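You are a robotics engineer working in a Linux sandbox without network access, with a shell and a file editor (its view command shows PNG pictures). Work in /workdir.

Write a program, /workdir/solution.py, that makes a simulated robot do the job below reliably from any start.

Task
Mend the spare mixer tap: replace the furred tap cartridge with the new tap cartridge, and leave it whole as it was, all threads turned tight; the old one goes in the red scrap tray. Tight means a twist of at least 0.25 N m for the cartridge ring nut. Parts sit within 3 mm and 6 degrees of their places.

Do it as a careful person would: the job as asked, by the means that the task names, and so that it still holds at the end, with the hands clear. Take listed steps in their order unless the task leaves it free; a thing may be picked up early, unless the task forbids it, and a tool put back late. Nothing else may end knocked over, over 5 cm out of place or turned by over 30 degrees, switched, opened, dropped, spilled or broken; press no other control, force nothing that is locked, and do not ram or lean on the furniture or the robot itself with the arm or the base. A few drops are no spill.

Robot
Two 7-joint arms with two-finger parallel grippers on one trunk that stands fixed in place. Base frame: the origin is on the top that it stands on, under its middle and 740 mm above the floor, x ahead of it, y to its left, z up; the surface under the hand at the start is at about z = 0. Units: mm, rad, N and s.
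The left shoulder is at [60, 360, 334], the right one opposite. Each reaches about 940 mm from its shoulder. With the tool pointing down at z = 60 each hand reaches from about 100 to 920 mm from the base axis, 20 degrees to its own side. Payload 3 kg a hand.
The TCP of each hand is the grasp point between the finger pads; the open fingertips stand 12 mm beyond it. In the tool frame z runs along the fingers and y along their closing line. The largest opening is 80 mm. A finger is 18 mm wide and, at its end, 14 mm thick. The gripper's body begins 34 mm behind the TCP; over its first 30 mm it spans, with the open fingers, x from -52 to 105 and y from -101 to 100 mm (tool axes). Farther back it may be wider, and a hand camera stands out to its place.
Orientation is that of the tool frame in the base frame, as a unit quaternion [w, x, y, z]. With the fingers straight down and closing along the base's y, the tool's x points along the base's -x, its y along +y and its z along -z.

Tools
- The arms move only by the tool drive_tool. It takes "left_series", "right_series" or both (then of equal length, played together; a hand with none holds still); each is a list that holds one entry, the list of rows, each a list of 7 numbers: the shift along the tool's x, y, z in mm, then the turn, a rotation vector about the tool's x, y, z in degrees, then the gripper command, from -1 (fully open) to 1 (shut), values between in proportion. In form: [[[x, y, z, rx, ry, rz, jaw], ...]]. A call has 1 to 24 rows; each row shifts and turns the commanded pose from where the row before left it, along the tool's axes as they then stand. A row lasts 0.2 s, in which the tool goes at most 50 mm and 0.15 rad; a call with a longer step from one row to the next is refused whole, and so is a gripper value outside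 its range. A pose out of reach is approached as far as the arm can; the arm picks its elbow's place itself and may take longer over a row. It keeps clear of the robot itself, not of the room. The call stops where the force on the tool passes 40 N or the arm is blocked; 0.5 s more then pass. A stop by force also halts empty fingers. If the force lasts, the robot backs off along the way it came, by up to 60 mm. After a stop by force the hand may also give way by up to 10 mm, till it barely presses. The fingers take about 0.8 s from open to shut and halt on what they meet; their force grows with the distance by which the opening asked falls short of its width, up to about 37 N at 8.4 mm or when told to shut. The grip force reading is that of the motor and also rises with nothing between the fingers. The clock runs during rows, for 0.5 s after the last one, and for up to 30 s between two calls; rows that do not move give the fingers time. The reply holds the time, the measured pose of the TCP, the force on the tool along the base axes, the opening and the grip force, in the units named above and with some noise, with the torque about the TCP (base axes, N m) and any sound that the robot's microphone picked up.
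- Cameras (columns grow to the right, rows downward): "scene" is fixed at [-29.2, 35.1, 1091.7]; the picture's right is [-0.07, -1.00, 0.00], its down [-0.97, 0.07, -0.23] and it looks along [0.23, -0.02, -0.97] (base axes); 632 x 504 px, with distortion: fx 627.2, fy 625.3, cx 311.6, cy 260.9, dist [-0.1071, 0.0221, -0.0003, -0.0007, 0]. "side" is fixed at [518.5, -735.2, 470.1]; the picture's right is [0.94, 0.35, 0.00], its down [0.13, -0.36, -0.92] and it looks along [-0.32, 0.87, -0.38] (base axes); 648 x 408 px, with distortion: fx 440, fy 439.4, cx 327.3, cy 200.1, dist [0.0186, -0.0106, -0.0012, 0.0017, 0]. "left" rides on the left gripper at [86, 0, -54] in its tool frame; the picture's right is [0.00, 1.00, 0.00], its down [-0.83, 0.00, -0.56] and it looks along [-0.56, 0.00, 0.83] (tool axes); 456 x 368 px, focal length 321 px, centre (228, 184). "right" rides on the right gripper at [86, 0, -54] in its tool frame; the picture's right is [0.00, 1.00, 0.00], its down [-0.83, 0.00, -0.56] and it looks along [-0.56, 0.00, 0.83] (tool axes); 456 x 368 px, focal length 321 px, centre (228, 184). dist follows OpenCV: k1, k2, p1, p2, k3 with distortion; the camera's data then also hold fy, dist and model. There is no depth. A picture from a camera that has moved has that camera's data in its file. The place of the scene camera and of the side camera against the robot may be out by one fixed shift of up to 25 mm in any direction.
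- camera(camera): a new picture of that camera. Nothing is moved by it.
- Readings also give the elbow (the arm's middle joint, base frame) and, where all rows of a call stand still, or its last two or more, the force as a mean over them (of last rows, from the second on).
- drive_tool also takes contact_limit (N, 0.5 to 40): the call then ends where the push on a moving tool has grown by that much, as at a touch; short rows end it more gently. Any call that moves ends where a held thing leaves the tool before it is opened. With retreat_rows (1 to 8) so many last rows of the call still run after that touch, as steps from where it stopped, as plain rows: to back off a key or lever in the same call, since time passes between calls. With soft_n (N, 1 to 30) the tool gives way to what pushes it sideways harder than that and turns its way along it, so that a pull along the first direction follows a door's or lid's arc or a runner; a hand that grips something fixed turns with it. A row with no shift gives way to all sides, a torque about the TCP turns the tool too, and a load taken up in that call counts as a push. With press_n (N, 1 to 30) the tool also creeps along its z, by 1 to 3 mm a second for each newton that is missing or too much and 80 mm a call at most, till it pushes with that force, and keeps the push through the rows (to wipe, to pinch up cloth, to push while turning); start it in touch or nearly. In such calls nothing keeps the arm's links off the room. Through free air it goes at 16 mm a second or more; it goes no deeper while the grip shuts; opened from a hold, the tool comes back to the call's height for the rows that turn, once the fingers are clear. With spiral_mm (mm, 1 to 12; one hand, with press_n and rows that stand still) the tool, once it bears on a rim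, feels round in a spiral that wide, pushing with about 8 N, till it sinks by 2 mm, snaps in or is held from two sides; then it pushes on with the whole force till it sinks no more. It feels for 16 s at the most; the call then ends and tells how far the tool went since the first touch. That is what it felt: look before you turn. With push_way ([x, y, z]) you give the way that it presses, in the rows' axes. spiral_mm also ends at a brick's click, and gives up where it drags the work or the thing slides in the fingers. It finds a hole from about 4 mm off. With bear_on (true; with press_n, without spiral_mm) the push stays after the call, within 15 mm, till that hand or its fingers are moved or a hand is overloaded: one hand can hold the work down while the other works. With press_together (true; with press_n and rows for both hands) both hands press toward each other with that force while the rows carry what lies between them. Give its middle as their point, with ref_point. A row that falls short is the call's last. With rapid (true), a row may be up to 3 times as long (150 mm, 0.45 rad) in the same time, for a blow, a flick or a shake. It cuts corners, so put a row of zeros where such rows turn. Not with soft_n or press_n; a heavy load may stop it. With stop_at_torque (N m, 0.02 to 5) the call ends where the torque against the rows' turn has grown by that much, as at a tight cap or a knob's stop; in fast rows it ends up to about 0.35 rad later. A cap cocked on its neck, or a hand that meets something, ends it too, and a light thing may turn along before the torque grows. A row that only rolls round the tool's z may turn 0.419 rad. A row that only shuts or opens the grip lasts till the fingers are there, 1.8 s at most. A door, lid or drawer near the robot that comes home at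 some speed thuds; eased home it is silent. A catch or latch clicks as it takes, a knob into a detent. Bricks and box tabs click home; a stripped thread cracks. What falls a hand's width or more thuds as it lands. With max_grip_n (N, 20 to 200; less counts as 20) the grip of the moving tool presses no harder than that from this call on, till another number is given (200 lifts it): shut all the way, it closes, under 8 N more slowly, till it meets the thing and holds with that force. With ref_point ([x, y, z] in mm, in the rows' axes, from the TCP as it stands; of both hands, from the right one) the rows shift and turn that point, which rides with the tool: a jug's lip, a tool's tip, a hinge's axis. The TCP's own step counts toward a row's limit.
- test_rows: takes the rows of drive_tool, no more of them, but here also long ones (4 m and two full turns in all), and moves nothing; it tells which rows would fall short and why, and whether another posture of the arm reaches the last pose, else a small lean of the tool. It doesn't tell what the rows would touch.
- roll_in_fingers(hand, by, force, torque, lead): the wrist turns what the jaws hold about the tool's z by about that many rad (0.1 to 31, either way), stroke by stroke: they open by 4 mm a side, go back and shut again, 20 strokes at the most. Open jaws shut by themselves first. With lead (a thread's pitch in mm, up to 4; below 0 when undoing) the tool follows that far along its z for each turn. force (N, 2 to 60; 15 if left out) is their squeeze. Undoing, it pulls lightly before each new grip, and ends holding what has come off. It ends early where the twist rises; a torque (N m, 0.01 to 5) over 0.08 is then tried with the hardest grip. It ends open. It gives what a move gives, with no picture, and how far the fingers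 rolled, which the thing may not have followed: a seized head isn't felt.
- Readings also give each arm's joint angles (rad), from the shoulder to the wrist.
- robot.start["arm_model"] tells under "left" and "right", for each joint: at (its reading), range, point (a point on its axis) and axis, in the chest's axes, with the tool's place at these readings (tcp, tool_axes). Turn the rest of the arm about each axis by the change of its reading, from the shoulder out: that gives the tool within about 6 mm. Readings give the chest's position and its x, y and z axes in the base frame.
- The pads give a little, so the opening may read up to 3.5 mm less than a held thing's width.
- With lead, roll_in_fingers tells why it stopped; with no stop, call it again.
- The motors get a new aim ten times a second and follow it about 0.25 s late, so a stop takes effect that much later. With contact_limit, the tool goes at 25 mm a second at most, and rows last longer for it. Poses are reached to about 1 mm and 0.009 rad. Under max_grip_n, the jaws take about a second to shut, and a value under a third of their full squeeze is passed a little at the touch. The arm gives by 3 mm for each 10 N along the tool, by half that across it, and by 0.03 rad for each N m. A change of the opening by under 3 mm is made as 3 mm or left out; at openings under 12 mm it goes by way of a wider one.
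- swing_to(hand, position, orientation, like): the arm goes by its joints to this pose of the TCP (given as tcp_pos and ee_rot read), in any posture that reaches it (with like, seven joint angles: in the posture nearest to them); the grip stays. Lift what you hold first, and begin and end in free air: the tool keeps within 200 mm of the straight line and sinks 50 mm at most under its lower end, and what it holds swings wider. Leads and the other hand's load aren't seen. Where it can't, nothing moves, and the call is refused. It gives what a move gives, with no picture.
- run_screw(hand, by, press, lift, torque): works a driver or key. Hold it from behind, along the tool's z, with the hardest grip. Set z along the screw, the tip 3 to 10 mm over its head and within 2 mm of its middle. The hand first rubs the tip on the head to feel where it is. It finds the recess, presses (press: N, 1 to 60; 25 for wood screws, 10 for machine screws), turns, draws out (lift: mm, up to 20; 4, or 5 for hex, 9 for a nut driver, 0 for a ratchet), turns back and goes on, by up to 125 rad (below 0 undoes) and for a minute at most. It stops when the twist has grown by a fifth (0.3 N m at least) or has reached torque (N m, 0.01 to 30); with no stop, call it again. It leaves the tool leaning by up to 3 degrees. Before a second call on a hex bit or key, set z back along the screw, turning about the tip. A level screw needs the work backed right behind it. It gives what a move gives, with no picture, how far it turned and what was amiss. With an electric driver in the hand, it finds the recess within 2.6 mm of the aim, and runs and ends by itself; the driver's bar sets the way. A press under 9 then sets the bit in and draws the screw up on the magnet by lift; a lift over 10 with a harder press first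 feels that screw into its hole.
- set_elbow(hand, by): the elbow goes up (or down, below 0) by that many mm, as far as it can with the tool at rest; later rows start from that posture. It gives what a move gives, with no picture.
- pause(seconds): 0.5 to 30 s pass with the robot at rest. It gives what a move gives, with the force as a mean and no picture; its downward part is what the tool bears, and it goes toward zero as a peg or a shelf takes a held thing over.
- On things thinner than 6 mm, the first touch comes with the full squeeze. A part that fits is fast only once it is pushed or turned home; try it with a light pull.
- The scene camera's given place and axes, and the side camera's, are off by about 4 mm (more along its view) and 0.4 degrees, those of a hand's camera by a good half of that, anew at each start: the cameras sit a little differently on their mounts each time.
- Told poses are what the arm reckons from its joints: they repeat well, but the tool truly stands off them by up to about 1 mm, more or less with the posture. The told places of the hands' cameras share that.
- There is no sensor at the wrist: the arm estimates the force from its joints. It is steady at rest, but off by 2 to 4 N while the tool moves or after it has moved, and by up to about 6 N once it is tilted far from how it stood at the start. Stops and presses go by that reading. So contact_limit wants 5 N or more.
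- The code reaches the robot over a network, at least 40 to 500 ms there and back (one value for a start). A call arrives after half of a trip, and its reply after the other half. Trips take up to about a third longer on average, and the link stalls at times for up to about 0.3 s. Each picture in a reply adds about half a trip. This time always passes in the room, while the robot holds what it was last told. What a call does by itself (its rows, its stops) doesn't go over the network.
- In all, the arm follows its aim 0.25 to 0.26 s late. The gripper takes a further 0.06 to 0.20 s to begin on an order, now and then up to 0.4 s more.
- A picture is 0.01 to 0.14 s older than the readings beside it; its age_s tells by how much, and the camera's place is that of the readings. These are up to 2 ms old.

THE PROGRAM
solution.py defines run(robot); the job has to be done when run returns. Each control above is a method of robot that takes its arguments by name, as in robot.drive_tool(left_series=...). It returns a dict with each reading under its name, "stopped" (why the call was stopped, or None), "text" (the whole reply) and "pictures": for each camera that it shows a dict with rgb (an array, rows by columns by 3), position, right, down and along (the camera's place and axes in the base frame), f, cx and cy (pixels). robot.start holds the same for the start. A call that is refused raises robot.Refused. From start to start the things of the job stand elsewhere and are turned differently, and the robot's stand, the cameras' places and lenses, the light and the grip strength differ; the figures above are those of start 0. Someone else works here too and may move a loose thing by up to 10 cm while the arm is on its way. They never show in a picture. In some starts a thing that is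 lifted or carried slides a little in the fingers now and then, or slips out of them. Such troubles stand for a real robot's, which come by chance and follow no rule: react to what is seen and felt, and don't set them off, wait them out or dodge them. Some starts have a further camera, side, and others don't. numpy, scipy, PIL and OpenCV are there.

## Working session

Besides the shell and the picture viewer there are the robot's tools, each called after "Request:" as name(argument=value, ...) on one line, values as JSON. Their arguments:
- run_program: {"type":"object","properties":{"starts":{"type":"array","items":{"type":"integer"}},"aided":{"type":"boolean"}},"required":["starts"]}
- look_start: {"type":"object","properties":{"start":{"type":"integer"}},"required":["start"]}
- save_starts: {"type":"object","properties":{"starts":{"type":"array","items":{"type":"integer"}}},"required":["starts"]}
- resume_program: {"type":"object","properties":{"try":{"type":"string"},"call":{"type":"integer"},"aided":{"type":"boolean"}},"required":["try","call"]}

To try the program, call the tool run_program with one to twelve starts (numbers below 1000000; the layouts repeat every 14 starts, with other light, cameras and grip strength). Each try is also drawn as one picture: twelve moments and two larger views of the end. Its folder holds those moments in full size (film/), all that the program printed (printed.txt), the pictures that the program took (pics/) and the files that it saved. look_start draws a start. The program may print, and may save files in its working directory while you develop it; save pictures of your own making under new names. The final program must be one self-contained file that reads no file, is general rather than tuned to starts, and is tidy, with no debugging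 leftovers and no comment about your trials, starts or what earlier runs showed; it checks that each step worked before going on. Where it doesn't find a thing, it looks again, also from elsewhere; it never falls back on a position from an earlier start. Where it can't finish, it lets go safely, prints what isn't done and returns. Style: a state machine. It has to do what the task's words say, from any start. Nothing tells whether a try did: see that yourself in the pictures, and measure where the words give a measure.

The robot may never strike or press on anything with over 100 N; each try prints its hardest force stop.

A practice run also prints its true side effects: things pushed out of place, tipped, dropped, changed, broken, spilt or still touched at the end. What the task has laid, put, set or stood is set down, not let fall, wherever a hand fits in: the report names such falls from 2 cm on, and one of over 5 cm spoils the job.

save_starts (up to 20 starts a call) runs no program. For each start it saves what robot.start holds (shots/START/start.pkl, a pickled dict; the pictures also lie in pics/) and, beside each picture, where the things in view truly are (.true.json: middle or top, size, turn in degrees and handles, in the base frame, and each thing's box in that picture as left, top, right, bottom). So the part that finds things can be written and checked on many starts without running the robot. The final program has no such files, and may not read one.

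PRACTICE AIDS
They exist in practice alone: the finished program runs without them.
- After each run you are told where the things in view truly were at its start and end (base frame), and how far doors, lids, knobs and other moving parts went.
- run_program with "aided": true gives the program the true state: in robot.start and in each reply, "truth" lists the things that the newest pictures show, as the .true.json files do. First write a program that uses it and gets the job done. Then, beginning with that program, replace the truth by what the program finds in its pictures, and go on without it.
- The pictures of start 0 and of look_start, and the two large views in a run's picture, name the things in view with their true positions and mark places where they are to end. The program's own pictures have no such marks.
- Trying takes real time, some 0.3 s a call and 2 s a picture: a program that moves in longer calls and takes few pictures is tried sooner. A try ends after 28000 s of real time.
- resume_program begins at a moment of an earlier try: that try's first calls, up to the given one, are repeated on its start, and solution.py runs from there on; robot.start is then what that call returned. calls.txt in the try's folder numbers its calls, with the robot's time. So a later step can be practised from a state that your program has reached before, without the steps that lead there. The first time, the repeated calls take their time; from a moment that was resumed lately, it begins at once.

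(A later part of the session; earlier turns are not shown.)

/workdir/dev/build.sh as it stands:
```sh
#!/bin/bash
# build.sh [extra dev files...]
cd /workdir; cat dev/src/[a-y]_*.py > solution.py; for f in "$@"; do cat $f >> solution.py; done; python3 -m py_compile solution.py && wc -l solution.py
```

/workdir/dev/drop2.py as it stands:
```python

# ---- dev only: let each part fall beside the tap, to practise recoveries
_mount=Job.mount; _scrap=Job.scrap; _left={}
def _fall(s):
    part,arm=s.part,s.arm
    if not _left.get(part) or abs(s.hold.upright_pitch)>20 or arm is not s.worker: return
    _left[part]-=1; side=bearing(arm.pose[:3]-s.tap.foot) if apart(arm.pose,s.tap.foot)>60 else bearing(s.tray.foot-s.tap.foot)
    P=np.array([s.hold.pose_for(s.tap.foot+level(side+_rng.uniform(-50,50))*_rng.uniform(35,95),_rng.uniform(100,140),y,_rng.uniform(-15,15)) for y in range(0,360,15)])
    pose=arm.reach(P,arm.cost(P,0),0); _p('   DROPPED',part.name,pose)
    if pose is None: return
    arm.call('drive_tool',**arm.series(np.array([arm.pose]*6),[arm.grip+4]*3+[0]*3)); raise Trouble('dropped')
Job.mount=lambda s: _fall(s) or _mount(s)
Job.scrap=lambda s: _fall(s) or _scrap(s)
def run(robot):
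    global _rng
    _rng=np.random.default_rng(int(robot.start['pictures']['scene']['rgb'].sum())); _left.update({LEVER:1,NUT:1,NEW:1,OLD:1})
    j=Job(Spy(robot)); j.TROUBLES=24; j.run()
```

```bash
cd /workdir; dev/build.sh dev/log.py dev/dbg.py dev/drop2.py; cat dev/s.sh; cat dev/c.sh; cat dev/log.py dev/dbg.py
```

```text
1994 solution.py
#!/bin/bash
# s.sh RUN : one-line story of each try
for d in /workdir/runs/$1*; do echo == $(basename $d); grep -E 'SPOIL|DROPPED|confirm [ a-z]* \[|GIVE_UP|SHIFT|RESCUE|make_room True|see_held.* up -?([3-9][0-9]|1[0-9][0-9])\.' $d/dbg.txt | sed -E 's/ +/ /g; s/ share.*//; s/\[.*\] h-?[0-9]+//; s/confirm //; s/see_held.*up/up/; s/(SPOIL|DROPPED) ([a-z ]*) \[.*/\1 \2/; s/ cartridge//; s/ring //' | tr '\n' ';' | cut -c1-${2:-800}; echo; done
#!/bin/bash
grep -v -E '^  [0-9]+ (drive|pic|set_e|swing|test)' /workdir/runs/$1*/dbg.txt | cut -c1-${2:-150}


# ---- dev only
import pickle, time as _time
np.set_printoptions(precision=1, suppress=True, linewidth=220)
OFFLINE=False
class Spy:
    """Wraps the robot: prints each call, saves pictures with truth."""
    def __init__(s, robot, verbose=True):
        s.r=robot; s.start=robot.start; s.last=robot.start; s.Refused=robot.Refused; s.n=0; s.tag=''; s.log=[]; s.verbose=verbose
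        s.truth={t['name']:t for t in robot.start.get('truth') or []}
        if not OFFLINE: pickle.dump(dict(robot.start),open('replay.pkl','wb'))
    def __getattr__(s,name):
        def call(**kw):
            try: r=getattr(s.r,name)(**kw)
            except s.Refused as e:
                _p('   REFUSED',name,e); raise
            s.n+=1
            q=dict(r); q['pictures']={c:dict(p,rgb=cv2.imencode('.png',p['rgb'])[1]) for c,p in (r.get('pictures') or {}).items()}
            if not OFFLINE:
                with open('replay.pkl','ab') as o: pickle.dump((name,kw,q),o)
            if name=='camera':
                c=kw['camera']; p=dict(r['pictures'][c]); p['rgb']=cv2.imencode('.png',p['rgb'][...,::-1])[1]
                for t in r.get('truth') or []: s.truth[t['name']]=t
                import sys; f=sys._getframe(1); st=[]
                while f and len(st)<4: st.append(f.f_code.co_name); f=f.f_back
                rec=dict(n=s.n,cam=c,tag=s.tag,stack=st,pic=p,truth=r.get('truth'),rd={k:v for k,v in s.last.items() if k not in('pictures','truth','arm_model')})
                if not OFFLINE:
                    with open('log.pkl','ab') as o: pickle.dump(rec,o)
                if True: _p(f'  {s.n} pic {c} {st[1:3]}',' | '.join(f"{t['name'][:6]} {[int(v) for v in t['centre']]} {t['yaw']:.0f} {t['tilt']}" for t in r.get('truth') or [] if any(k in t['name'] for k in('cartridge','lever'))))
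            elif name=='test_rows':
                bad=[v for k,v in r.items() if 'fall short' in k and v]
                if bad: _p(f'  {s.n} test short',str(bad)[:150])
            else:
                s.last=r; h=kw.get('hand') or ('left' if 'left_series' in kw else 'right')
                ex=[l for l in r['text'].split('\n') if not l.startswith(('chest','left_','right_','t:','right joints','left joints','stopped'))]
                R=Rotation.from_quat(np.roll(r[h+'_ee_rot'],-1)).as_matrix(); yaw=bearing(R[:,1])-90; pit=np.degrees(np.arctan2(R[:,2]@level(yaw),-R[2,2]))
                _p(f"  {s.n} {name[:5]} {h[0]} t{r['t']:.0f} {np.array(r[h+'_tcp_pos'])} {wrap(yaw):.1f} {pit:.1f} F{np.array(r.get(h+'_mean force',r[h+'_wrist_force']))} Mz{r[h+'_ft_torque'][2]} o{r[h+'_opening']} g{r[h+'_gripper_force']:.0f} q3 {r[h+'_joint angles'][2]:.1f}",(r['stopped'] or '')[:60],str(ex)[:120] if ex else '')
            return r
        return call

# ---- dev only
VERBOSE=False
NAMES={LEVER:'mixer lever',NUT:'cartridge ring nut',OLD:'furred tap cartridge',NEW:'new tap cartridge'}
def _p(*a): open('dbg.txt','a').write(' '.join(str(x) for x in a)+'\n')
_fit=fit
def _wrap(name,cls=Job):
    f=getattr(cls,name)
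    def g(s,*a,**k):
        n=s.robot.n; r=f(s,*a,**k)
        ex=''
        if name=='see_held': ex=f'{s.hold.lie.foot} up {s.hold.upright_pitch:.1f}'
        if name=='see_tap': ex=f'{r.foot-s.tap.foot}'
        if name in('see_again','confirm'): l=r if name=='confirm' else s.lies.get(a[0]); ex=f'{a[0].name} {l.foot} h{l.heading:.0f} t{l.tilt:.0f}' if l else ''
        if name=='guesses': ex=str([(f.foot.round().tolist(),round(f.tilt)) for f in r])
        if name=='see_on_tap': ex=f'{r.foot} {r.heading:.1f}' if r else 'none'
        _p('   ',s.robot.n,name,r if isinstance(r,(bool,np.bool_)) else '',ex,f'share {LAST[0].share:.2f}' if cls is Job else ''); return r
    setattr(cls,name,g)
LAST=[Fit(None,0,0)]
def fit(*a,**k):
    LAST[0]=_fit(*a,**k); return LAST[0]
for _n in 'see_held see_on_tap see_again confirm guesses check_seat shows_in_tray'.split(): _wrap(_n)
for _n in 'roll make_room'.split(): _wrap(_n,Arm)
_yw=Job.yaw_window
def _y(s,*a): r=_yw(s,*a); _p('    window',a,np.array(r)); return r
Job.yaw_window=_y
def _state(name):
    f=getattr(Job,name)
    def g(s):
        if name!='decide':
            _p(s.robot.n,f"t{s.robot.last['t']:.0f}",name.upper(),s.part.name if s.part else '',s.arm.side if s.arm else '')
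            try: open(f'job{s.robot.n}.pkl','wb').write(pickle.dumps(dict(state=name,screwed=s.screwed,scrapped=s.scrapped,fitted=[p.name for p in s.fitted]))) if False else None
            except Exception: pass
        return f(s)
    setattr(Job,name,g)
for _s in State:
    if _s is not State.DONE: _state(_s.name.lower())
def run(robot):
    Job(Spy(robot,VERBOSE)).run()
_rl=Job.rate_lever_turns
def _r(s): r=_rl(s); _p('    lever turns',r); return r
Job.rate_lever_turns=_r
_bo=best_of
def best_of(f): LAST[0]=_bo(f); return LAST[0]
def print(*a):
    import builtins,traceback,sys
    builtins.print(*a); _p('   PRINT',*a)
    if sys.exc_info()[0] and not issubclass(sys.exc_info()[0],(Trouble,Stuck)): builtins.print(traceback.format_exc()[-900:])
```

Request:
run_program(starts=[58,63,64,67,61,62], aided=true)

```text
start 58: the program ran to its end; ended at 1016 s after 556 calls; force stops 1, the hardest at 40 N; side effects: none; picture: runs/051_start58/film.png
truly, at the start (base frame, mm): new tap cartridge middle [336.0, 303.0, 34.0], turned -82.0 degrees; cartridge ring nut middle [210.0, 290.0, 96.0], turned 180.0 degrees; mixer lever middle [210.0, 324.0, 129.0], turned 180.0 degrees; scrap dish top [205.0, -210.0, 4.0], turned -90.0 degrees; leaflet middle [547.0, 103.0, 133.0], turned -82.0 degrees; hobby tool box lid middle [634.0, 640.0, 167.0], turned to -0.0 degrees (shut 0.0, open 105.0); third socket switch middle [758.0, -255.0, 287.0], turned to -7.0 degrees (shut -7.0, open 7.0); fourth socket switch middle [758.0, -285.0, 287.0], turned to 7.0 degrees (shut -7.0, open 7.0); hobby tool box middle [635.0, 640.0, 62.0], turned -90.0 degrees
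truly, at the end (base frame, mm): new tap cartridge middle [210.0, 290.0, 95.0], turned -101.0 degrees; cartridge ring nut middle [210.0, 290.0, 97.0], turned 45.0 degrees; mixer lever middle [288.0, 155.0, 16.0], turned 126.0 degrees; furred tap cartridge middle [186.0, -245.0, 21.0], turned 134.0 degrees; scrap dish top [205.0, -210.0, 4.0], turned -90.0 degrees; fourth socket switch middle [758.0, -285.0, 287.0], turned to 7.0 degrees (shut -7.0, open 7.0); third socket switch middle [758.0, -255.0, 287.0], turned to -7.0 degrees (shut -7.0, open 7.0)
truly, parts that move: hobby tool box lid turns from 0 (shut) to 105 (open) degrees: -0 at the start, -0 to -0 on the way, -0 at the end; third socket switch turns from -7 (shut) to 7 (open) degrees: -7 at the start, -7 to -7 on the way, -7 at the end; fourth socket switch turns from -7 (shut) to 7 (open) degrees: 7 at the start, 7 to 7 on the way, 7 at the end
scrap: dropped
Looking for the old cartridge.
mount: dropped
Looking for the new cartridge.
Looking for the ring nut.
mount: dropped
Looking for the ring nut.
Looking for the ring nut.
Looking for the ring nut.
Giving up: the right arm has met something: stopped (right hand): the force on the tool passed its limit at 40 N (the readings are from after the stop); the commanded pose is now the measured one.
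Not done: the ring nut is not fitted; the lever is not fitted

start 63: the program ran to its end; ended at 532 s after 327 calls; force stops 0; side effects: none; picture: runs/051_start63/film.png
truly, at the start (base frame, mm): new tap cartridge middle [103.0, 79.0, 34.0], turned 28.0 degrees; cartridge ring nut middle [260.0, 140.0, 96.0], turned -180.0 degrees; mixer lever middle [260.0, 174.0, 129.0], turned -180.0 degrees; scrap dish top [255.0, -360.0, 4.0], turned -90.0 degrees; hobby tool box lid middle [684.0, 490.0, 167.0], turned to -0.0 degrees (shut 0.0, open 105.0); third socket switch middle [809.0, -405.0, 287.0], turned to -7.0 degrees (shut -7.0, open 7.0); leaflet middle [553.0, -47.0, 133.0], turned -87.0 degrees; fourth socket switch middle [809.0, -435.0, 287.0], turned to 7.0 degrees (shut -7.0, open 7.0); hobby tool box middle [685.0, 490.0, 62.0], turned -90.0 degrees
truly, at the end (base frame, mm): new tap cartridge middle [260.0, 140.0, 95.0], turned 175.0 degrees; cartridge ring nut middle [302.0, 301.0, 13.0], turned 128.0 degrees; mixer lever middle [332.0, -8.0, 16.0], turned 137.0 degrees; furred tap cartridge middle [251.0, -360.0, 21.0], turned 90.0 degrees; scrap dish top [256.0, -360.0, 4.0], turned -90.0 degrees; fourth socket switch middle [809.0, -435.0, 287.0], turned to 7.0 degrees (shut -7.0, open 7.0); third socket switch middle [809.0, -405.0, 287.0], turned to -7.0 degrees (shut -7.0, open 7.0)
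truly, parts that move: hobby tool box lid turns from 0 (shut) to 105 (open) degrees: -0 at the start, -0 to -0 on the way, -0 at the end; third socket switch turns from -7 (shut) to 7 (open) degrees: -7 at the start, -7 to -7 on the way, -7 at the end; fourth socket switch turns from -7 (shut) to 7 (open) degrees: 7 at the start, 7 to 7 on the way, 7 at the end
scrap: dropped
Looking for the old cartridge.
Looking for the old cartridge.
mount: dropped
Looking for the new cartridge.
Looking for the new cartridge.
mount: dropped
Looking for the ring nut.
Giving up: neither hand can get at the ring nut.
Not done: the ring nut is not fitted; the lever is not fitted

start 64: the program ran to its end; ended at 525 s after 316 calls; force stops 0; side effects: none; picture: runs/051_start64/film.png
truly, at the start (base frame, mm): new tap cartridge middle [138.0, 120.0, 34.0], turned 155.0 degrees; cartridge ring nut middle [260.0, 240.0, 96.0], turned 180.0 degrees; mixer lever middle [260.0, 274.0, 129.0], turned 180.0 degrees; scrap dish top [255.0, -260.0, 4.0], turned -90.0 degrees; hobby tool box lid middle [684.0, 590.0, 167.0], turned to -0.0 degrees (shut 0.0, open 105.0); leaflet middle [560.0, 53.0, 133.0], turned -83.0 degrees; hobby tool box middle [685.0, 590.0, 62.0], turned -90.0 degrees
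truly, at the end (base frame, mm): new tap cartridge middle [187.0, -10.0, 34.0], turned -136.0 degrees; cartridge ring nut middle [249.0, -10.0, 13.0], turned -176.0 degrees; mixer lever middle [340.0, 102.0, 16.0], turned 141.0 degrees; furred tap cartridge middle [235.0, -270.0, 21.0], turned 120.0 degrees; scrap dish top [251.0, -256.0, 4.0], turned -91.0 degrees; fourth socket switch middle [808.0, -335.0, 287.0], turned to 7.0 degrees (shut -7.0, open 7.0); third socket switch middle [808.0, -305.0, 287.0], turned to -7.0 degrees (shut -7.0, open 7.0)
truly, parts that move: hobby tool box lid turns from 0 (shut) to 105 (open) degrees: -0 at the start, -0 to -0 on the way, -0 at the end; fourth socket switch turns from -7 (shut) to 7 (open) degrees: 7 at the start, 7 to 7 on the way, 7 at the end; third socket switch turns from -7 (shut) to 7 (open) degrees: -7 at the start, -7 to -7 on the way, -7 at the end
scrap: dropped
Looking for the old cartridge.
mount: dropped
Looking for the new cartridge.
park: the right arm was stopped: out of reach
recover: the right arm was stopped: out of reach
recover: the right arm was stopped: out of reach
recover: the right arm was stopped: out of reach
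recover: the right arm was stopped: out of reach
recover: the right arm was stopped: out of reach
recover: the right arm was stopped: out of reach
recover: the right arm was stopped: out of reach
recover: the right arm was stopped: out of reach
recover: the right arm was stopped: out of reach
recover: the right arm was stopped: out of reach
recover: the right arm was stopped: out of reach
recover: the right arm was stopped: out of reach
recover: the right arm was stopped: out of reach
recover: the right arm was stopped: out of reach
recover: the right arm was stopped: out of reach
recover: the right arm was stopped: out of reach
recover: the right arm was stopped: out of reach
recover: the right arm was stopped: out of reach
recover: the right arm was stopped: out of reach
recover: the right arm was stopped: out of reach
recover: the right arm was stopped: out of reach
recover: the right arm was stopped: out of reach
Giving up: too much has gone wrong.
Not done: the new cartridge is not fitted; the ring nut is not fitted; the lever is not fitted

start 67: the program ran to its end; ended at 1129 s after 631 calls; force stops 0; side effects: none; picture: runs/051_start67/film.png
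truly, at the start (base frame, mm): new tap cartridge middle [280.0, 215.0, 34.0], turned -126.0 degrees; cartridge ring nut middle [354.0, 339.0, 96.0], turned 135.0 degrees; mixer lever middle [377.0, 363.0, 129.0], turned 135.0 degrees; scrap dish top [158.0, 157.0, 4.0], turned -112.0 degrees; leaflet middle [417.0, 32.0, 133.0], turned -151.0 degrees
truly, at the end (base frame, mm): new tap cartridge middle [354.0, 339.0, 95.0], turned 146.0 degrees; cartridge ring nut middle [354.0, 339.0, 97.0], turned 61.0 degrees; mixer lever middle [378.0, 363.0, 129.0], turned 134.0 degrees; furred tap cartridge middle [161.0, 166.0, 21.0], turned 27.0 degrees; scrap dish top [158.0, 157.0, 4.0], turned -112.0 degrees; leaflet middle [417.0, 32.0, 133.0], turned -151.0 degrees
truly, parts that move: hobby tool box lid turns from 0 (shut) to 105 (open) degrees: -0 at the start, -0 to -0 on the way, -0 at the end
scrap: dropped
Looking for the old cartridge.
Looking for the old cartridge.
Looking for the old cartridge.
Looking for the old cartridge.
mount: dropped
Looking for the new cartridge.
Looking for the new cartridge.
Looking for the new cartridge.
mount: dropped
Looking for the ring nut.
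mount: dropped
Looking for the lever.
Looking for the lever.
The tap has its new cartridge, and the old one is in the scrap tray.

start 61: the program ran to its end; ended at 1416 s after 642 calls; force stops 0; side effects: none; picture: runs/051_start61/film.png
truly, at the start (base frame, mm): new tap cartridge middle [127.0, 31.0, 34.0], turned 96.0 degrees; cartridge ring nut middle [260.0, 240.0, 96.0], turned -180.0 degrees; mixer lever middle [260.0, 274.0, 129.0], turned -180.0 degrees; scrap dish top [255.0, -260.0, 4.0], turned -90.0 degrees; leaflet middle [632.0, 128.0, 133.0], turned -105.0 degrees; hobby tool box lid middle [684.0, 590.0, 167.0], turned to -0.0 degrees (shut 0.0, open 105.0); third socket switch middle [809.0, -305.0, 287.0], turned to -7.0 degrees (shut -7.0, open 7.0); fourth socket switch middle [809.0, -335.0, 287.0], turned to 7.0 degrees (shut -7.0, open 7.0)
truly, at the end (base frame, mm): new tap cartridge middle [260.0, 240.0, 95.0], turned -49.0 degrees; cartridge ring nut middle [260.0, 240.0, 96.0], turned -88.0 degrees; mixer lever middle [260.0, 274.0, 129.0], turned 179.0 degrees; furred tap cartridge middle [264.0, -279.0, 21.0], turned -70.0 degrees; scrap dish top [256.0, -264.0, 4.0], turned -90.0 degrees; fourth socket switch middle [809.0, -335.0, 287.0], turned to 7.0 degrees (shut -7.0, open 7.0); third socket switch middle [809.0, -305.0, 287.0], turned to -7.0 degrees (shut -7.0, open 7.0)
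truly, parts that move: hobby tool box lid turns from 0 (shut) to 105 (open) degrees: -0 at the start, -0 to -0 on the way, -0 at the end; third socket switch turns from -7 (shut) to 7 (open) degrees: -7 at the start, -7 to -7 on the way, -7 at the end; fourth socket switch turns from -7 (shut) to 7 (open) degrees: 7 at the start, 7 to 7 on the way, 7 at the end
park: the part has slipped
recover: the right arm was stopped: stopped in row 1 (right hand): the held thing left the tool; the commanded pose is now the measured one
Looking for the lever.
scrap: dropped
Looking for the old cartridge.
Looking for the new cartridge.
fetch: the fingers closed to 0 mm, not on the new cartridge
mount: dropped
Looking for the new cartridge.
fetch: the part has slipped
Looking for the new cartridge.
Looking for the new cartridge.
mount: dropped
Looking for the ring nut.
Looking for the lever.
Looking for the lever.
mount: dropped
Looking for the lever.
Looking for the lever.
Looking for the lever.
The tap has its new cartridge, and the old one is in the scrap tray.

start 62: the program ran to its end; ended at 469 s after 301 calls; force stops 0; side effects: none; picture: runs/051_start62/film.png
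truly, at the start (base frame, mm): new tap cartridge middle [193.0, -54.0, 34.0], turned -52.0 degrees; cartridge ring nut middle [260.0, 140.0, 96.0], turned -180.0 degrees; mixer lever middle [260.0, 174.0, 129.0], turned -180.0 degrees; scrap dish top [255.0, -360.0, 4.0], turned -90.0 degrees; third socket switch middle [809.0, -405.0, 287.0], turned to -7.0 degrees (shut -7.0, open 7.0); hobby tool box lid middle [684.0, 490.0, 167.0], turned to -0.0 degrees (shut 0.0, open 105.0); leaflet middle [564.0, 37.0, 133.0], turned -98.0 degrees; hobby tool box middle [685.0, 490.0, 62.0], turned -90.0 degrees
truly, at the end (base frame, mm): new tap cartridge middle [193.0, -54.0, 34.0], turned -52.0 degrees; cartridge ring nut middle [307.0, -9.0, 13.0], turned -170.0 degrees; mixer lever middle [390.0, 345.0, 16.0], turned 162.0 degrees; furred tap cartridge middle [103.0, 131.0, 17.0], turned -165.0 degrees; scrap dish top [255.0, -360.0, 4.0], turned -90.0 degrees; fourth socket switch middle [809.0, -435.0, 287.0], turned to 7.0 degrees (shut -7.0, open 7.0)
truly, parts that move: third socket switch turns from -7 (shut) to 7 (open) degrees: -7 at the start, -7 to -7 on the way, -7 at the end; hobby tool box lid turns from 0 (shut) to 105 (open) degrees: -0 at the start, -0 to -0 on the way, -0 at the end; fourth socket switch turns from -7 (shut) to 7 (open) degrees: 7 at the start, 7 to 7 on the way, 7 at the end
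scrap: dropped
Looking for the old cartridge.
Looking for the old cartridge.
Looking for the old cartridge.
rescue: the right arm was stopped: out of reach
recover: the right arm was stopped: out of reach
recover: the right arm was stopped: out of reach
recover: the right arm was stopped: out of reach
recover: the right arm was stopped: out of reach
recover: the right arm was stopped: out of reach
recover: the right arm was stopped: out of reach
recover: the right arm was stopped: out of reach
recover: the right arm was stopped: out of reach
recover: the right arm was stopped: out of reach
recover: the right arm was stopped: out of reach
recover: the right arm was stopped: out of reach
recover: the right arm was stopped: out of reach
recover: the right arm was stopped: out of reach
recover: the right arm was stopped: out of reach
recover: the right arm was stopped: out of reach
recover: the right arm was stopped: out of reach
recover: the right arm was stopped: out of reach
recover: the right arm was stopped: out of reach
recover: the right arm was stopped: out of reach
recover: the right arm was stopped: out of reach
recover: the right arm was stopped: out of reach
recover: the right arm was stopped: out of reach
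recover: the right arm was stopped: out of reach
Giving up: too much has gone wrong.
Not done: the old cartridge is not in the tray; the new cartridge is not fitted; the ring nut is not fitted; the lever is not fitted
```

```bash
cd /workdir; grep -n -B28 -A8 -m1 'park: the right' runs/051_start64/dbg.txt | cut -c1-210; echo; echo =====; grep -n -B22 -A8 -m1 'rescue: the right' runs/051_start62/dbg.txt | cut -c1-210
```

```text
230-    224 see_on_tap  none share 0.44
231-    224 guesses  [([162.0, 177.0, 17.0], 90)] share 0.44
232-  225 drive r t400 [168.8 114.  167.9] 75.0 0.0 F[-0.1  0.4 -1.6] Mz0.18 o80.0 g0 q3 0.6  
233-  227 drive r t403 [123.8 164.7 105.3] 15.1 -0.1 F[ 2.2 -2.  -1.6] Mz0.15 o80.0 g0 q3 0.4  
234-  228 pic right ['look_at', 'confirm'] new ta [131, 165, 17] 114 90 | cartri [249, -10, 13] -176 0 | mixer  [340, 102, 16] 141 0
235-    228 confirm  new cartridge [162.  178.   17.3] h-52 t90 share 0.47
236-228 t403 FETCH new cartridge right
237-  229 drive r t408 [123.9 164.5 105.4] 15.3 -0.1 F[ 2.3 -1.9 -1.6] Mz0.15 o69.0 g0 q3 0.4  
238-  231 drive r t410 [114.3 156.1 105.3] 24.2 0.0 F[ 3.3 -1.2 -1.1] Mz0.07 o69.0 g0 q3 0.4  
239-  232 pic right ['see_again', 'g'] new ta [131, 165, 17] 114 90 | cartri [249, -10, 13] -176 0 | mixer  [340, 102, 16] 141 0
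240-    232 see_again True new cartridge [162.  178.4  17.3] h-52 t90 share 0.59
241-  233 drive r t414 [113.7 156.5  45. ] 24.2 0.0 F[-1.  -1.1 -0.8] Mz0.05 o69.0 g0 q3 0.3  
242-  234 pic right ['see_again', 'g'] new ta [131, 165, 17] 114 90 | cartri [249, -10, 13] -176 0 | mixer  [340, 102, 16] 141 0
243-    234 see_again True new cartridge [161.  177.9  17.3] h-52 t90 share 0.53
244-  235 drive r t416 [112.8 155.7  17. ] 24.2 0.0 F[0.6 0.3 1.9] Mz0.06 o69.0 g0 q3 0.3  
245-  236 drive r t420 [112.9 155.6  17. ] 24.4 0.0 F[ 0.4 -0.1  1.7] Mz0.31 o22.8 g30 q3 0.3  
246-  237 drive r t421 [112.9 155.4  57.2] 24.4 -0.1 F[ 0.1  1.5 -0.4] Mz-0.03 o22.8 g31 q3 0.3  
247-  238 pic right ['lift', 'fetch'] new ta [131, 164, 57] 115 90 | cartri [249, -10, 13] -176 0 | mixer  [340, 102, 16] 141 0
248-    238 see_held  [-53.3  -0.9   0.8] up -89.3 share 0.41
249-238 t421 MOUNT new cartridge right
250-238 t421 PARK new cartridge right
251-  240 drive r t431 [188.  -11.8  93.7] 100.2 -87.3 F[3.3 1.8 0.3] Mz-0.44 o22.8 g30 q3 0.5  
252-  241 set_e r t433 [187.6 -11.7  93.5] 100.2 -87.3 F[2.8 0.  0.6] Mz-0.39 o22.8 g30 q3 0.3  
253-  242 pic right ['set_down', 'park'] new ta [188, -11, 73] -136 3 | cartri [249, -10, 13] -176 0 | mixer  [340, 102, 16] 141 0 | furred [235, -270, 21] 120 90
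254-    242 see_held  [-53.7  -1.9   0.6] up -89.2 share 0.20
255-  243 drive r t437 [187.9 -12.   55. ] 100.2 -87.3 F[1.8 0.1 4.8] Mz-0.25 o22.8 g30 q3 0.3 stopped in row 14 (right hand): the force on the tool change 
256-  244 drive r t439 [187.9 -12.   54.9] 100.2 -87.3 F[1.9 0.2 4.4] Mz-0.25 o48.8 g0 q3 0.3  
257-  245 drive r t440 [186.4  -6.2  54.9] 100.2 -87.3 F[ 2.1 -0.2  3.4] Mz-0.22 o48.8 g0 q3 0.3  ["right hand out of reach, approached as far as the arm can: row 1 (row 1: the arm would meet the robot's body; 
258:   PRINT park: the right arm was stopped: out of reach
259-245 t440 RECOVER new cartridge right
260-  246 drive r t441 [186.5  -6.2  55. ] 100.1 -87.4 F[ 2.1 -0.3  3.5] Mz-0.23 o48.8 g0 q3 0.3  
261-  247 drive r t443 [186.5  -6.2  55. ] 100.2 -87.3 F[ 2.1 -0.3  3.5] Mz-0.22 o64.8 g0 q3 0.3  
262-  248 drive r t444 [186.5  -6.2  55. ] 100.2 -87.3 F[ 2.1 -0.3  3.5] Mz-0.22 o64.8 g0 q3 0.3  ["right hand out of reach, approached as far as the arm can: row 1 (row 1: the arm would meet the robot's body; 
263-   PRINT recover: the right arm was stopped: out of reach
264-248 t444 RECOVER new cartridge right
265-  249 drive r t445 [186.5  -6.2  55. ] 100.2 -87.3 F[ 2.1 -0.3  3.5] Mz-0.21 o64.8 g0 q3 0.3  
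266-  250 drive r t446 [186.5  -6.3  55. ] 100.2 -87.3 F[ 2.1 -0.3  3.5] Mz-0.22 o79.8 g0 q3 0.3  

=====
216-  209 test short ['row 10 (row 10: the arm would meet the other arm; short by 9.0 mm and 0.122 rad; another posture of the arm reaches the last pose)']
217-  210 test short ['row 9, 10 (row 9: the arm would meet the other arm; short by 10.0 mm and 0.017 rad; another posture of the arm reaches the last pose)']
218-  211 test short ['row 10 (row 10: the arm would meet the other arm; short by 5.0 mm and 0.157 rad; another posture of the arm reaches the last pose)']
219-  212 test short ['row 10, 11 (row 10: the arm would meet the other arm; short by 10.0 mm and 0.14 rad; another posture of the arm reaches the last pose)']
220-  213 test short ['row 8, 9, 10, 11 (row 8: the arm would meet the other arm; short by 5.0 mm and 0.0 rad; another posture of the arm reaches the last pose)']
221-    213 make_room False  
222-213 t360 SHIFT old cartridge right
223-  214 drive r t362 [134.3  51.3 105.5] 60.0 -20.1 F[ 0.1 -0.2  1.1] Mz-0.07 o62.0 g0 q3 0.2  
224-  216 drive r t364 [127.6 102.6  99.4] 105.2 -20.3 F[ 0.9 -0.7  0.7] Mz-0.03 o62.0 g0 q3 0.3  
225-  217 pic right ['see_again', 'g'] new ta [193, -54, 34] -52 0 | cartri [307, -9, 13] -170 0 | mixer  [390, 345, 16] 162 0 | furred [141, 60, 17] -156 90
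226-    217 see_again True old cartridge [124.7  89.3  17.3] h31 t90 share 0.32
227-  218 drive r t370 [135.   73.   17.1] 105.0 -20.2 F[ 0.5 -0.7  1.9] Mz0.14 o62.0 g0 q3 0.2  
228-  219 drive r t371 [135.6  73.7  17. ] 105.0 -20.2 F[ 0.4 -1.1  1.5] Mz0.18 o62.0 g0 q3 0.2  
229-  220 drive r t372 [134.8  74.1  17.3] 105.1 -19.9 F[ 0.8 -1.4  1.3] Mz0.13 o62.0 g0 q3 0.2  
230-  221 drive r t376 [134.5  74.2  18.1] 105.1 -19.9 F[ 1.2 -1.3  1.1] Mz-0.12 o33.5 g39 q3 0.2  
231-221 t376 RESCUE old cartridge right
232-  222 drive r t378 [129.2  95.6  77.4] 104.9 -19.9 F[ 0.2 -2.2 -0.2] Mz-0.11 o33.5 g40 q3 0.3  
233-  224 drive r t379 [ 97.8 142.8  52.7] 105.1 -19.9 F[-0.2 -2.7  0.7] Mz0.13 o33.5 g40 q3 0.3  
234-  225 drive r t383 [ 97.7 144.   18. ] 105.0 -19.8 F[-1.4 -2.6  2.3] Mz0.22 o33.5 g40 q3 0.3  
235-  226 drive r t385 [ 97.5 144.2  17.5] 105.1 -19.9 F[-1.5 -2.8  2.4] Mz0.02 o59.5 g0 q3 0.3  
236-  227 drive r t386 [ 94.5 155.8  50.6] 105.0 -19.8 F[ 0.6 -1.6  0.2] Mz-0.11 o59.5 g0 q3 0.3  
237-  228 drive r t387 [ 94.9 155.   63. ] 104.9 -19.9 F[-0.3 -0.8 -1.6] Mz0.01 o59.5 g0 q3 0.3  ['right hand out of reach, approached as far as the arm can: row 1 (row 1: the arm would meet the other arm; shor
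238:   PRINT rescue: the right arm was stopped: out of reach
239-228 t387 RECOVER old cartridge right
240-  229 drive r t388 [ 94.7 155.2  62.9] 105.1 -19.9 F[-0.3 -0.9 -1.4] Mz0.01 o59.5 g0 q3 0.3  
241-  230 drive r t389 [ 94.7 155.2  62.9] 105.1 -19.9 F[-0.3 -1.  -1.5] Mz0.02 o75.5 g0 q3 0.3  
242-  231 drive r t390 [ 94.7 155.2  62.9] 105.1 -19.9 F[-0.3 -1.1 -1.5] Mz0.02 o75.5 g0 q3 0.3  ['right hand out of reach, approached as far as the arm can: row 1 (row 1: the arm would meet the other arm; shor
243-   PRINT recover: the right arm was stopped: out of reach
244-231 t390 RECOVER old cartridge right
245-  232 drive r t391 [ 94.7 155.2  62.9] 105.1 -19.9 F[-0.3 -1.  -1.5] Mz0.03 o75.5 g0 q3 0.3  
246-  233 drive r t392 [ 94.7 155.2  62.8] 105.1 -19.9 F[-0.3 -1.  -1.5] Mz0.01 o80.0 g0 q3 0.3  
```

```bash
cd /workdir; grep -n -B40 -A6 -m1 'Giving up' runs/051_start58/dbg.txt | cut -c1-200; echo; echo =====; grep -n -B22 -A3 -m1 'Giving up' runs/051_start63/dbg.txt | cut -c1-200
```

```text
563-  512 drive r t916 [210.9 289.4  99.1] -167.8 0.2 F[ 2.   1.8 -1.1] Mz-0.17 o65.8 g0 q3 0.3  
564-  513 drive r t919 [210.7 290.1  98.7] -168.1 0.2 F[ 0.9  3.8 -1.3] Mz-0.19 o49.4 g31 q3 0.3  
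565-  514 drive r t921 [210.3 289.   98.5] 116.6 0.4 F[-0.2 -0.9  5.4] Mz-0.01 o49.4 g31 q3 0.0  
566-  515 drive r t922 [210.3 289.   98.5] 116.7 0.2 F[0.1 0.3 2.6] Mz0.0 o49.4 g31 q3 0.0  
567-  516 drive r t924 [210.3 289.   98.5] 116.8 0.2 F[1.4 1.9 0.1] Mz-0.06 o66.4 g0 q3 0.0  
568-  517 drive r t925 [211.1 288.9  98.3] -167.5 0.4 F[ 3.7  2.8 -0.2] Mz-0.26 o66.4 g0 q3 0.3  
569-  518 drive r t926 [210.5 289.9  99. ] -168.5 -0.2 F[3.2 2.9 0.2] Mz-0.12 o66.4 g0 q3 0.3  
570-  519 drive r t929 [209.8 289.7  98.9] -168.4 -0.2 F[3.1 3.2 0.2] Mz-0.11 o49.2 g30 q3 0.3  
571-  520 drive r t931 [210.  290.2  98.6] 116.1 0.0 F[1.5 0.2 5.7] Mz-0.16 o49.1 g30 q3 0.0  
572-  521 drive r t932 [210.  290.2  98.6] 116.2 -0.1 F[1.6 1.4 3.7] Mz-0.16 o49.1 g30 q3 0.0  
573-  522 drive r t934 [210.  290.2  98.5] 116.4 -0.1 F[1.6 1.4 2. ] Mz-0.12 o66.1 g0 q3 0.0  
574-  523 drive r t936 [209.7 289.8  98. ] -168.3 -0.1 F[ 2.3  1.4 -1. ] Mz-0.05 o66.1 g0 q3 0.3  
575-  524 drive r t938 [209.8 289.8  97.9] -168.8 -0.1 F[ 2.1  1.1 -0.6] Mz-0.03 o48.8 g31 q3 0.3  
576-  525 drive r t941 [209.9 290.   97.5] 116.2 0.0 F[2.  1.5 2.6] Mz-0.11 o48.8 g30 q3 0.0  
577-  526 drive r t942 [209.9 290.   97.5] 116.5 -0.1 F[ 1.1 -0.6  1.7] Mz-0.11 o48.8 g31 q3 0.0  
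578-  527 drive r t943 [210.  290.3  97.5] 116.5 -0.1 F[ 1.5  1.2 -0.4] Mz-0.08 o65.8 g0 q3 0.0  
579-  528 drive r t945 [209.6 290.4  97.2] -168.2 -0.5 F[2.2 1.1 0.5] Mz-0.15 o65.8 g0 q3 0.3  
580-  529 drive r t946 [210.7 289.   99. ] -168.6 0.0 F[1.6 2.  0.4] Mz-0.22 o65.8 g0 q3 0.3  
581-  530 drive r t948 [210.5 289.9  98.8] -168.6 -0.1 F[ 1.6  4.5 -0.2] Mz-0.25 o49.3 g30 q3 0.3  
582-  531 drive r t951 [210.3 289.4  98.5] 116.7 0.4 F[0.6 4.8 2.2] Mz-0.1 o49.3 g31 q3 0.0  
583-  532 drive r t952 [210.3 289.4  98.5] 116.8 0.4 F[-0.4  4.   0. ] Mz-0.16 o49.3 g31 q3 0.0  
584-  533 drive r t954 [210.2 289.1  97.8] 116.7 0.2 F[ 0.5  1.3 -0.7] Mz-0.14 o66.2 g0 q3 0.0  
585-  534 drive r t955 [210.7 289.2  98.6] -168.0 -0.0 F[ 2.6  2.4 -1.5] Mz-0.19 o66.2 g0 q3 0.3  
586-  535 drive r t958 [210.2 290.   98.5] -168.3 0.3 F[ 2.9  5.1 -1.8] Mz-0.13 o49.1 g31 q3 0.3  
587-  536 drive r t960 [210.1 289.8  98.1] 116.7 0.3 F[2.7 3.7 3.4] Mz-0.03 o49.1 g30 q3 0.0  
588-  537 drive r t961 [210.1 289.8  98.1] 116.7 0.3 F[ 3.7  6.8 -0.5] Mz-0.11 o49.1 g30 q3 0.0  
589-  538 drive r t963 [210.1 289.8  98.1] 116.7 0.2 F[ 3.   0.8 -0.4] Mz-0.09 o66.1 g0 q3 0.0  
590-  539 drive r t965 [210.2 288.4  97.3] -168.1 0.2 F[ 1.8  1.2 -0.2] Mz-0.09 o66.1 g0 q3 0.3  
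591-  540 drive r t967 [210.1 290.   98.1] -168.4 0.1 F[ 2.1  3.5 -0.4] Mz-0.17 o49.0 g31 q3 0.3  
592-  541 drive r t969 [210.1 290.   97.9] 156.8 0.3 F[ 1.9  8.3 -0.2] Mz-0.18 o48.8 g30 q3 0.2  
593-  542 drive r t970 [210.1 290.   97.9] 156.8 0.3 F[ 2.7  8.3 -0.6] Mz-0.12 o48.8 g31 q3 0.2  
594-  543 drive r t972 [210.1 290.   97.9] 156.7 0.3 F[ 1.6  2.4 -0.6] Mz-0.16 o65.8 g0 q3 0.2  
595-  544 drive r t973 [210.6 289.2  97.6] -168.1 0.0 F[ 2.2  0.6 -0.1] Mz-0.01 o65.8 g0 q3 0.3  
596-  545 drive r t975 [210.1 289.6  97.8] -168.5 -0.0 F[ 2.4  4.  -0. ] Mz-0.01 o49.3 g30 q3 0.3  
597-  546 roll_ r t1000 [209.8 289.8  97.5] 147.7 0.3 F[ 0.5  0.7 -0. ] Mz-0.1 o74.6 g0 q3 1.0 the twist at the wrist rose to the torque asked for ['fingers rolled: 0.873', 'strokes: 3']
598-    546 roll True  
599-  547 drive r t1001 [209.8 289.8  97.5] 147.7 0.3 F[ 0.6  0.6 -0.2] Mz-0.12 o79.7 g0 q3 1.0  
600-  548 drive r t1002 [209.7 289.7 132.3] 147.7 0.3 F[1.7 0.8 0.3] Mz-0.11 o79.7 g0 q3 1.1  
601-  549 drive r t1004 [209.6 289.9 162.2] 147.7 0.4 F[ 0.4  0.3 -1.5] Mz-0.11 o79.7 g0 q3 1.1  
602-  550 swing r t1006 [194.2 277.9 119.9] 149.5 -3.4 F[ 2.7 -0.1  0.1] Mz-0.13 o79.7 g0 q3 0.9 stopped (right hand): the force on the tool passed its limit ['stops so far: 1, the hardest at 40 N']
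603:   PRINT Giving up: the right arm has met something: stopped (right hand): the force on the tool passed its limit at 40 N (the readings are from after the stop); the commanded pose is now the meas
604-550 t1006 GIVE_UP ring nut right
605-   PRINT Not done: the ring nut is not fitted; the lever is not fitted
606-  551 set_e r t1007 [194.1 277.7 120.1] 149.5 -3.4 F[2.  0.2 0.7] Mz-0.1 o79.8 g1 q3 0.4  ['right hand out of reach, approached as far as the arm can: row 1', 'stops so far: 1, the hardest at 40 N
607-  553 drive r t1012 [ 479.4 -334.2  452.9] 1.7 0.7 F[ 2.6  1.2 -1.6] Mz-0.09 o79.7 g0 q3 -0.0  ['stops so far: 1, the hardest at 40 N']
608-  554 drive r t1014 [ 480.3 -362.1  433. ] 0.2 0.2 F[2.1 1.5 0.3] Mz-0.03 o79.7 g0 q3 -0.1  ['stops so far: 1, the hardest at 40 N']
609-  555 drive r t1015 [ 479.9 -359.7  429.6] 0.2 0.2 F[2.  0.9 0.1] Mz-0.05 o79.7 g0 q3 -0.1  ['stops so far: 1, the hardest at 40 N']

=====
336-   DROPPED ring nut [300.2 204.5 140.7  60.    2.6]
337-  307 drive r t501 [299.7 204.8 140.6] 60.2 2.7 F[-0.2  1.4 -1.4] Mz-0.16 o0.0 g34 q3 -0.3  ['heard: thud']
338-   PRINT mount: dropped
339-307 t501 RECOVER ring nut right
340-  308 drive r t502 [299.7 204.8 140.6] 60.2 2.7 F[-0.1  1.4 -1.4] Mz-0.16 o0.0 g34 q3 -0.3  
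341-   PRINT Looking for the ring nut.
342-  309 drive r t503 [299.7 204.8 140.6] 60.2 2.7 F[-0.1  1.3 -1.3] Mz-0.16 o40.0 g0 q3 -0.3  
343-  310 drive r t504 [299.  203.6 170.1] 60.3 2.7 F[ 0.8  0.7 -0.1] Mz-0.11 o40.0 g0 q3 -0.3  
344-  311 drive r t506 [298.6 203.2 199.5] 60.3 2.7 F[ 0.7  0.9 -1.2] Mz-0.13 o40.0 g0 q3 -0.4  
345-311 t506 SEARCH ring nut right
346-  312 drive r t508 [298.7 203.2 199.5] 60.3 2.7 F[ 0.8  0.9 -1.1] Mz-0.12 o80.0 g0 q3 -0.4  
347-  314 drive r t509 [303.5 211.7 186.3] 60.5 -30.0 F[1.6 1.2 0.4] Mz0.04 o80.0 g0 q3 -0.3  
348-  315 pic right ['look_at', 'search'] new ta [260, 140, 95] 175 0 | cartri [302, 301, 13] 128 0 | mixer  [332, -8, 16] 137 0
349-    315 see_on_tap  none share 0.47
350-    315 guesses  [([460.0, 159.0, 25.0], 90)] share 0.47
351-  316 drive r t511 [303.8 211.7 186. ] 60.5 -30.0 F[1.5 1.2 0.2] Mz0.04 o80.0 g0 q3 -0.3  
352-  318 drive r t514 [375.8 147.1 175.7] 0.3 0.1 F[ 0.3  0.8 -0.6] Mz-0.14 o80.0 g0 q3 -0.6  
353-  319 set_e r t515 [375.5 147.5 175.9] 0.5 0.1 F[ 0.6  0.7 -0.7] Mz-0.18 o80.0 g0 q3 -0.5  
354-  320 pic right ['look_at', 'confirm'] new ta [260, 140, 95] 175 0 | cartri [302, 301, 13] 128 0 | mixer  [332, -8, 16] 137 0
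355-    320 confirm  ring nut [459.8 159.9  25.1] h-149 t95 share 0.20
356-320 t515 FETCH ring nut right
357-320 t515 SHIFT ring nut right
358:   PRINT Giving up: neither hand can get at the ring nut.
359-320 t515 GIVE_UP ring nut right
360-   PRINT Not done: the ring nut is not fitted; the lever is not fitted
361-  322 drive r t522 [375.3 147.7 430.8] 0.5 0.1 F[ 0.   0.3 -0.3] Mz-0.07 o80.0 g0 q3 -0.5  
```

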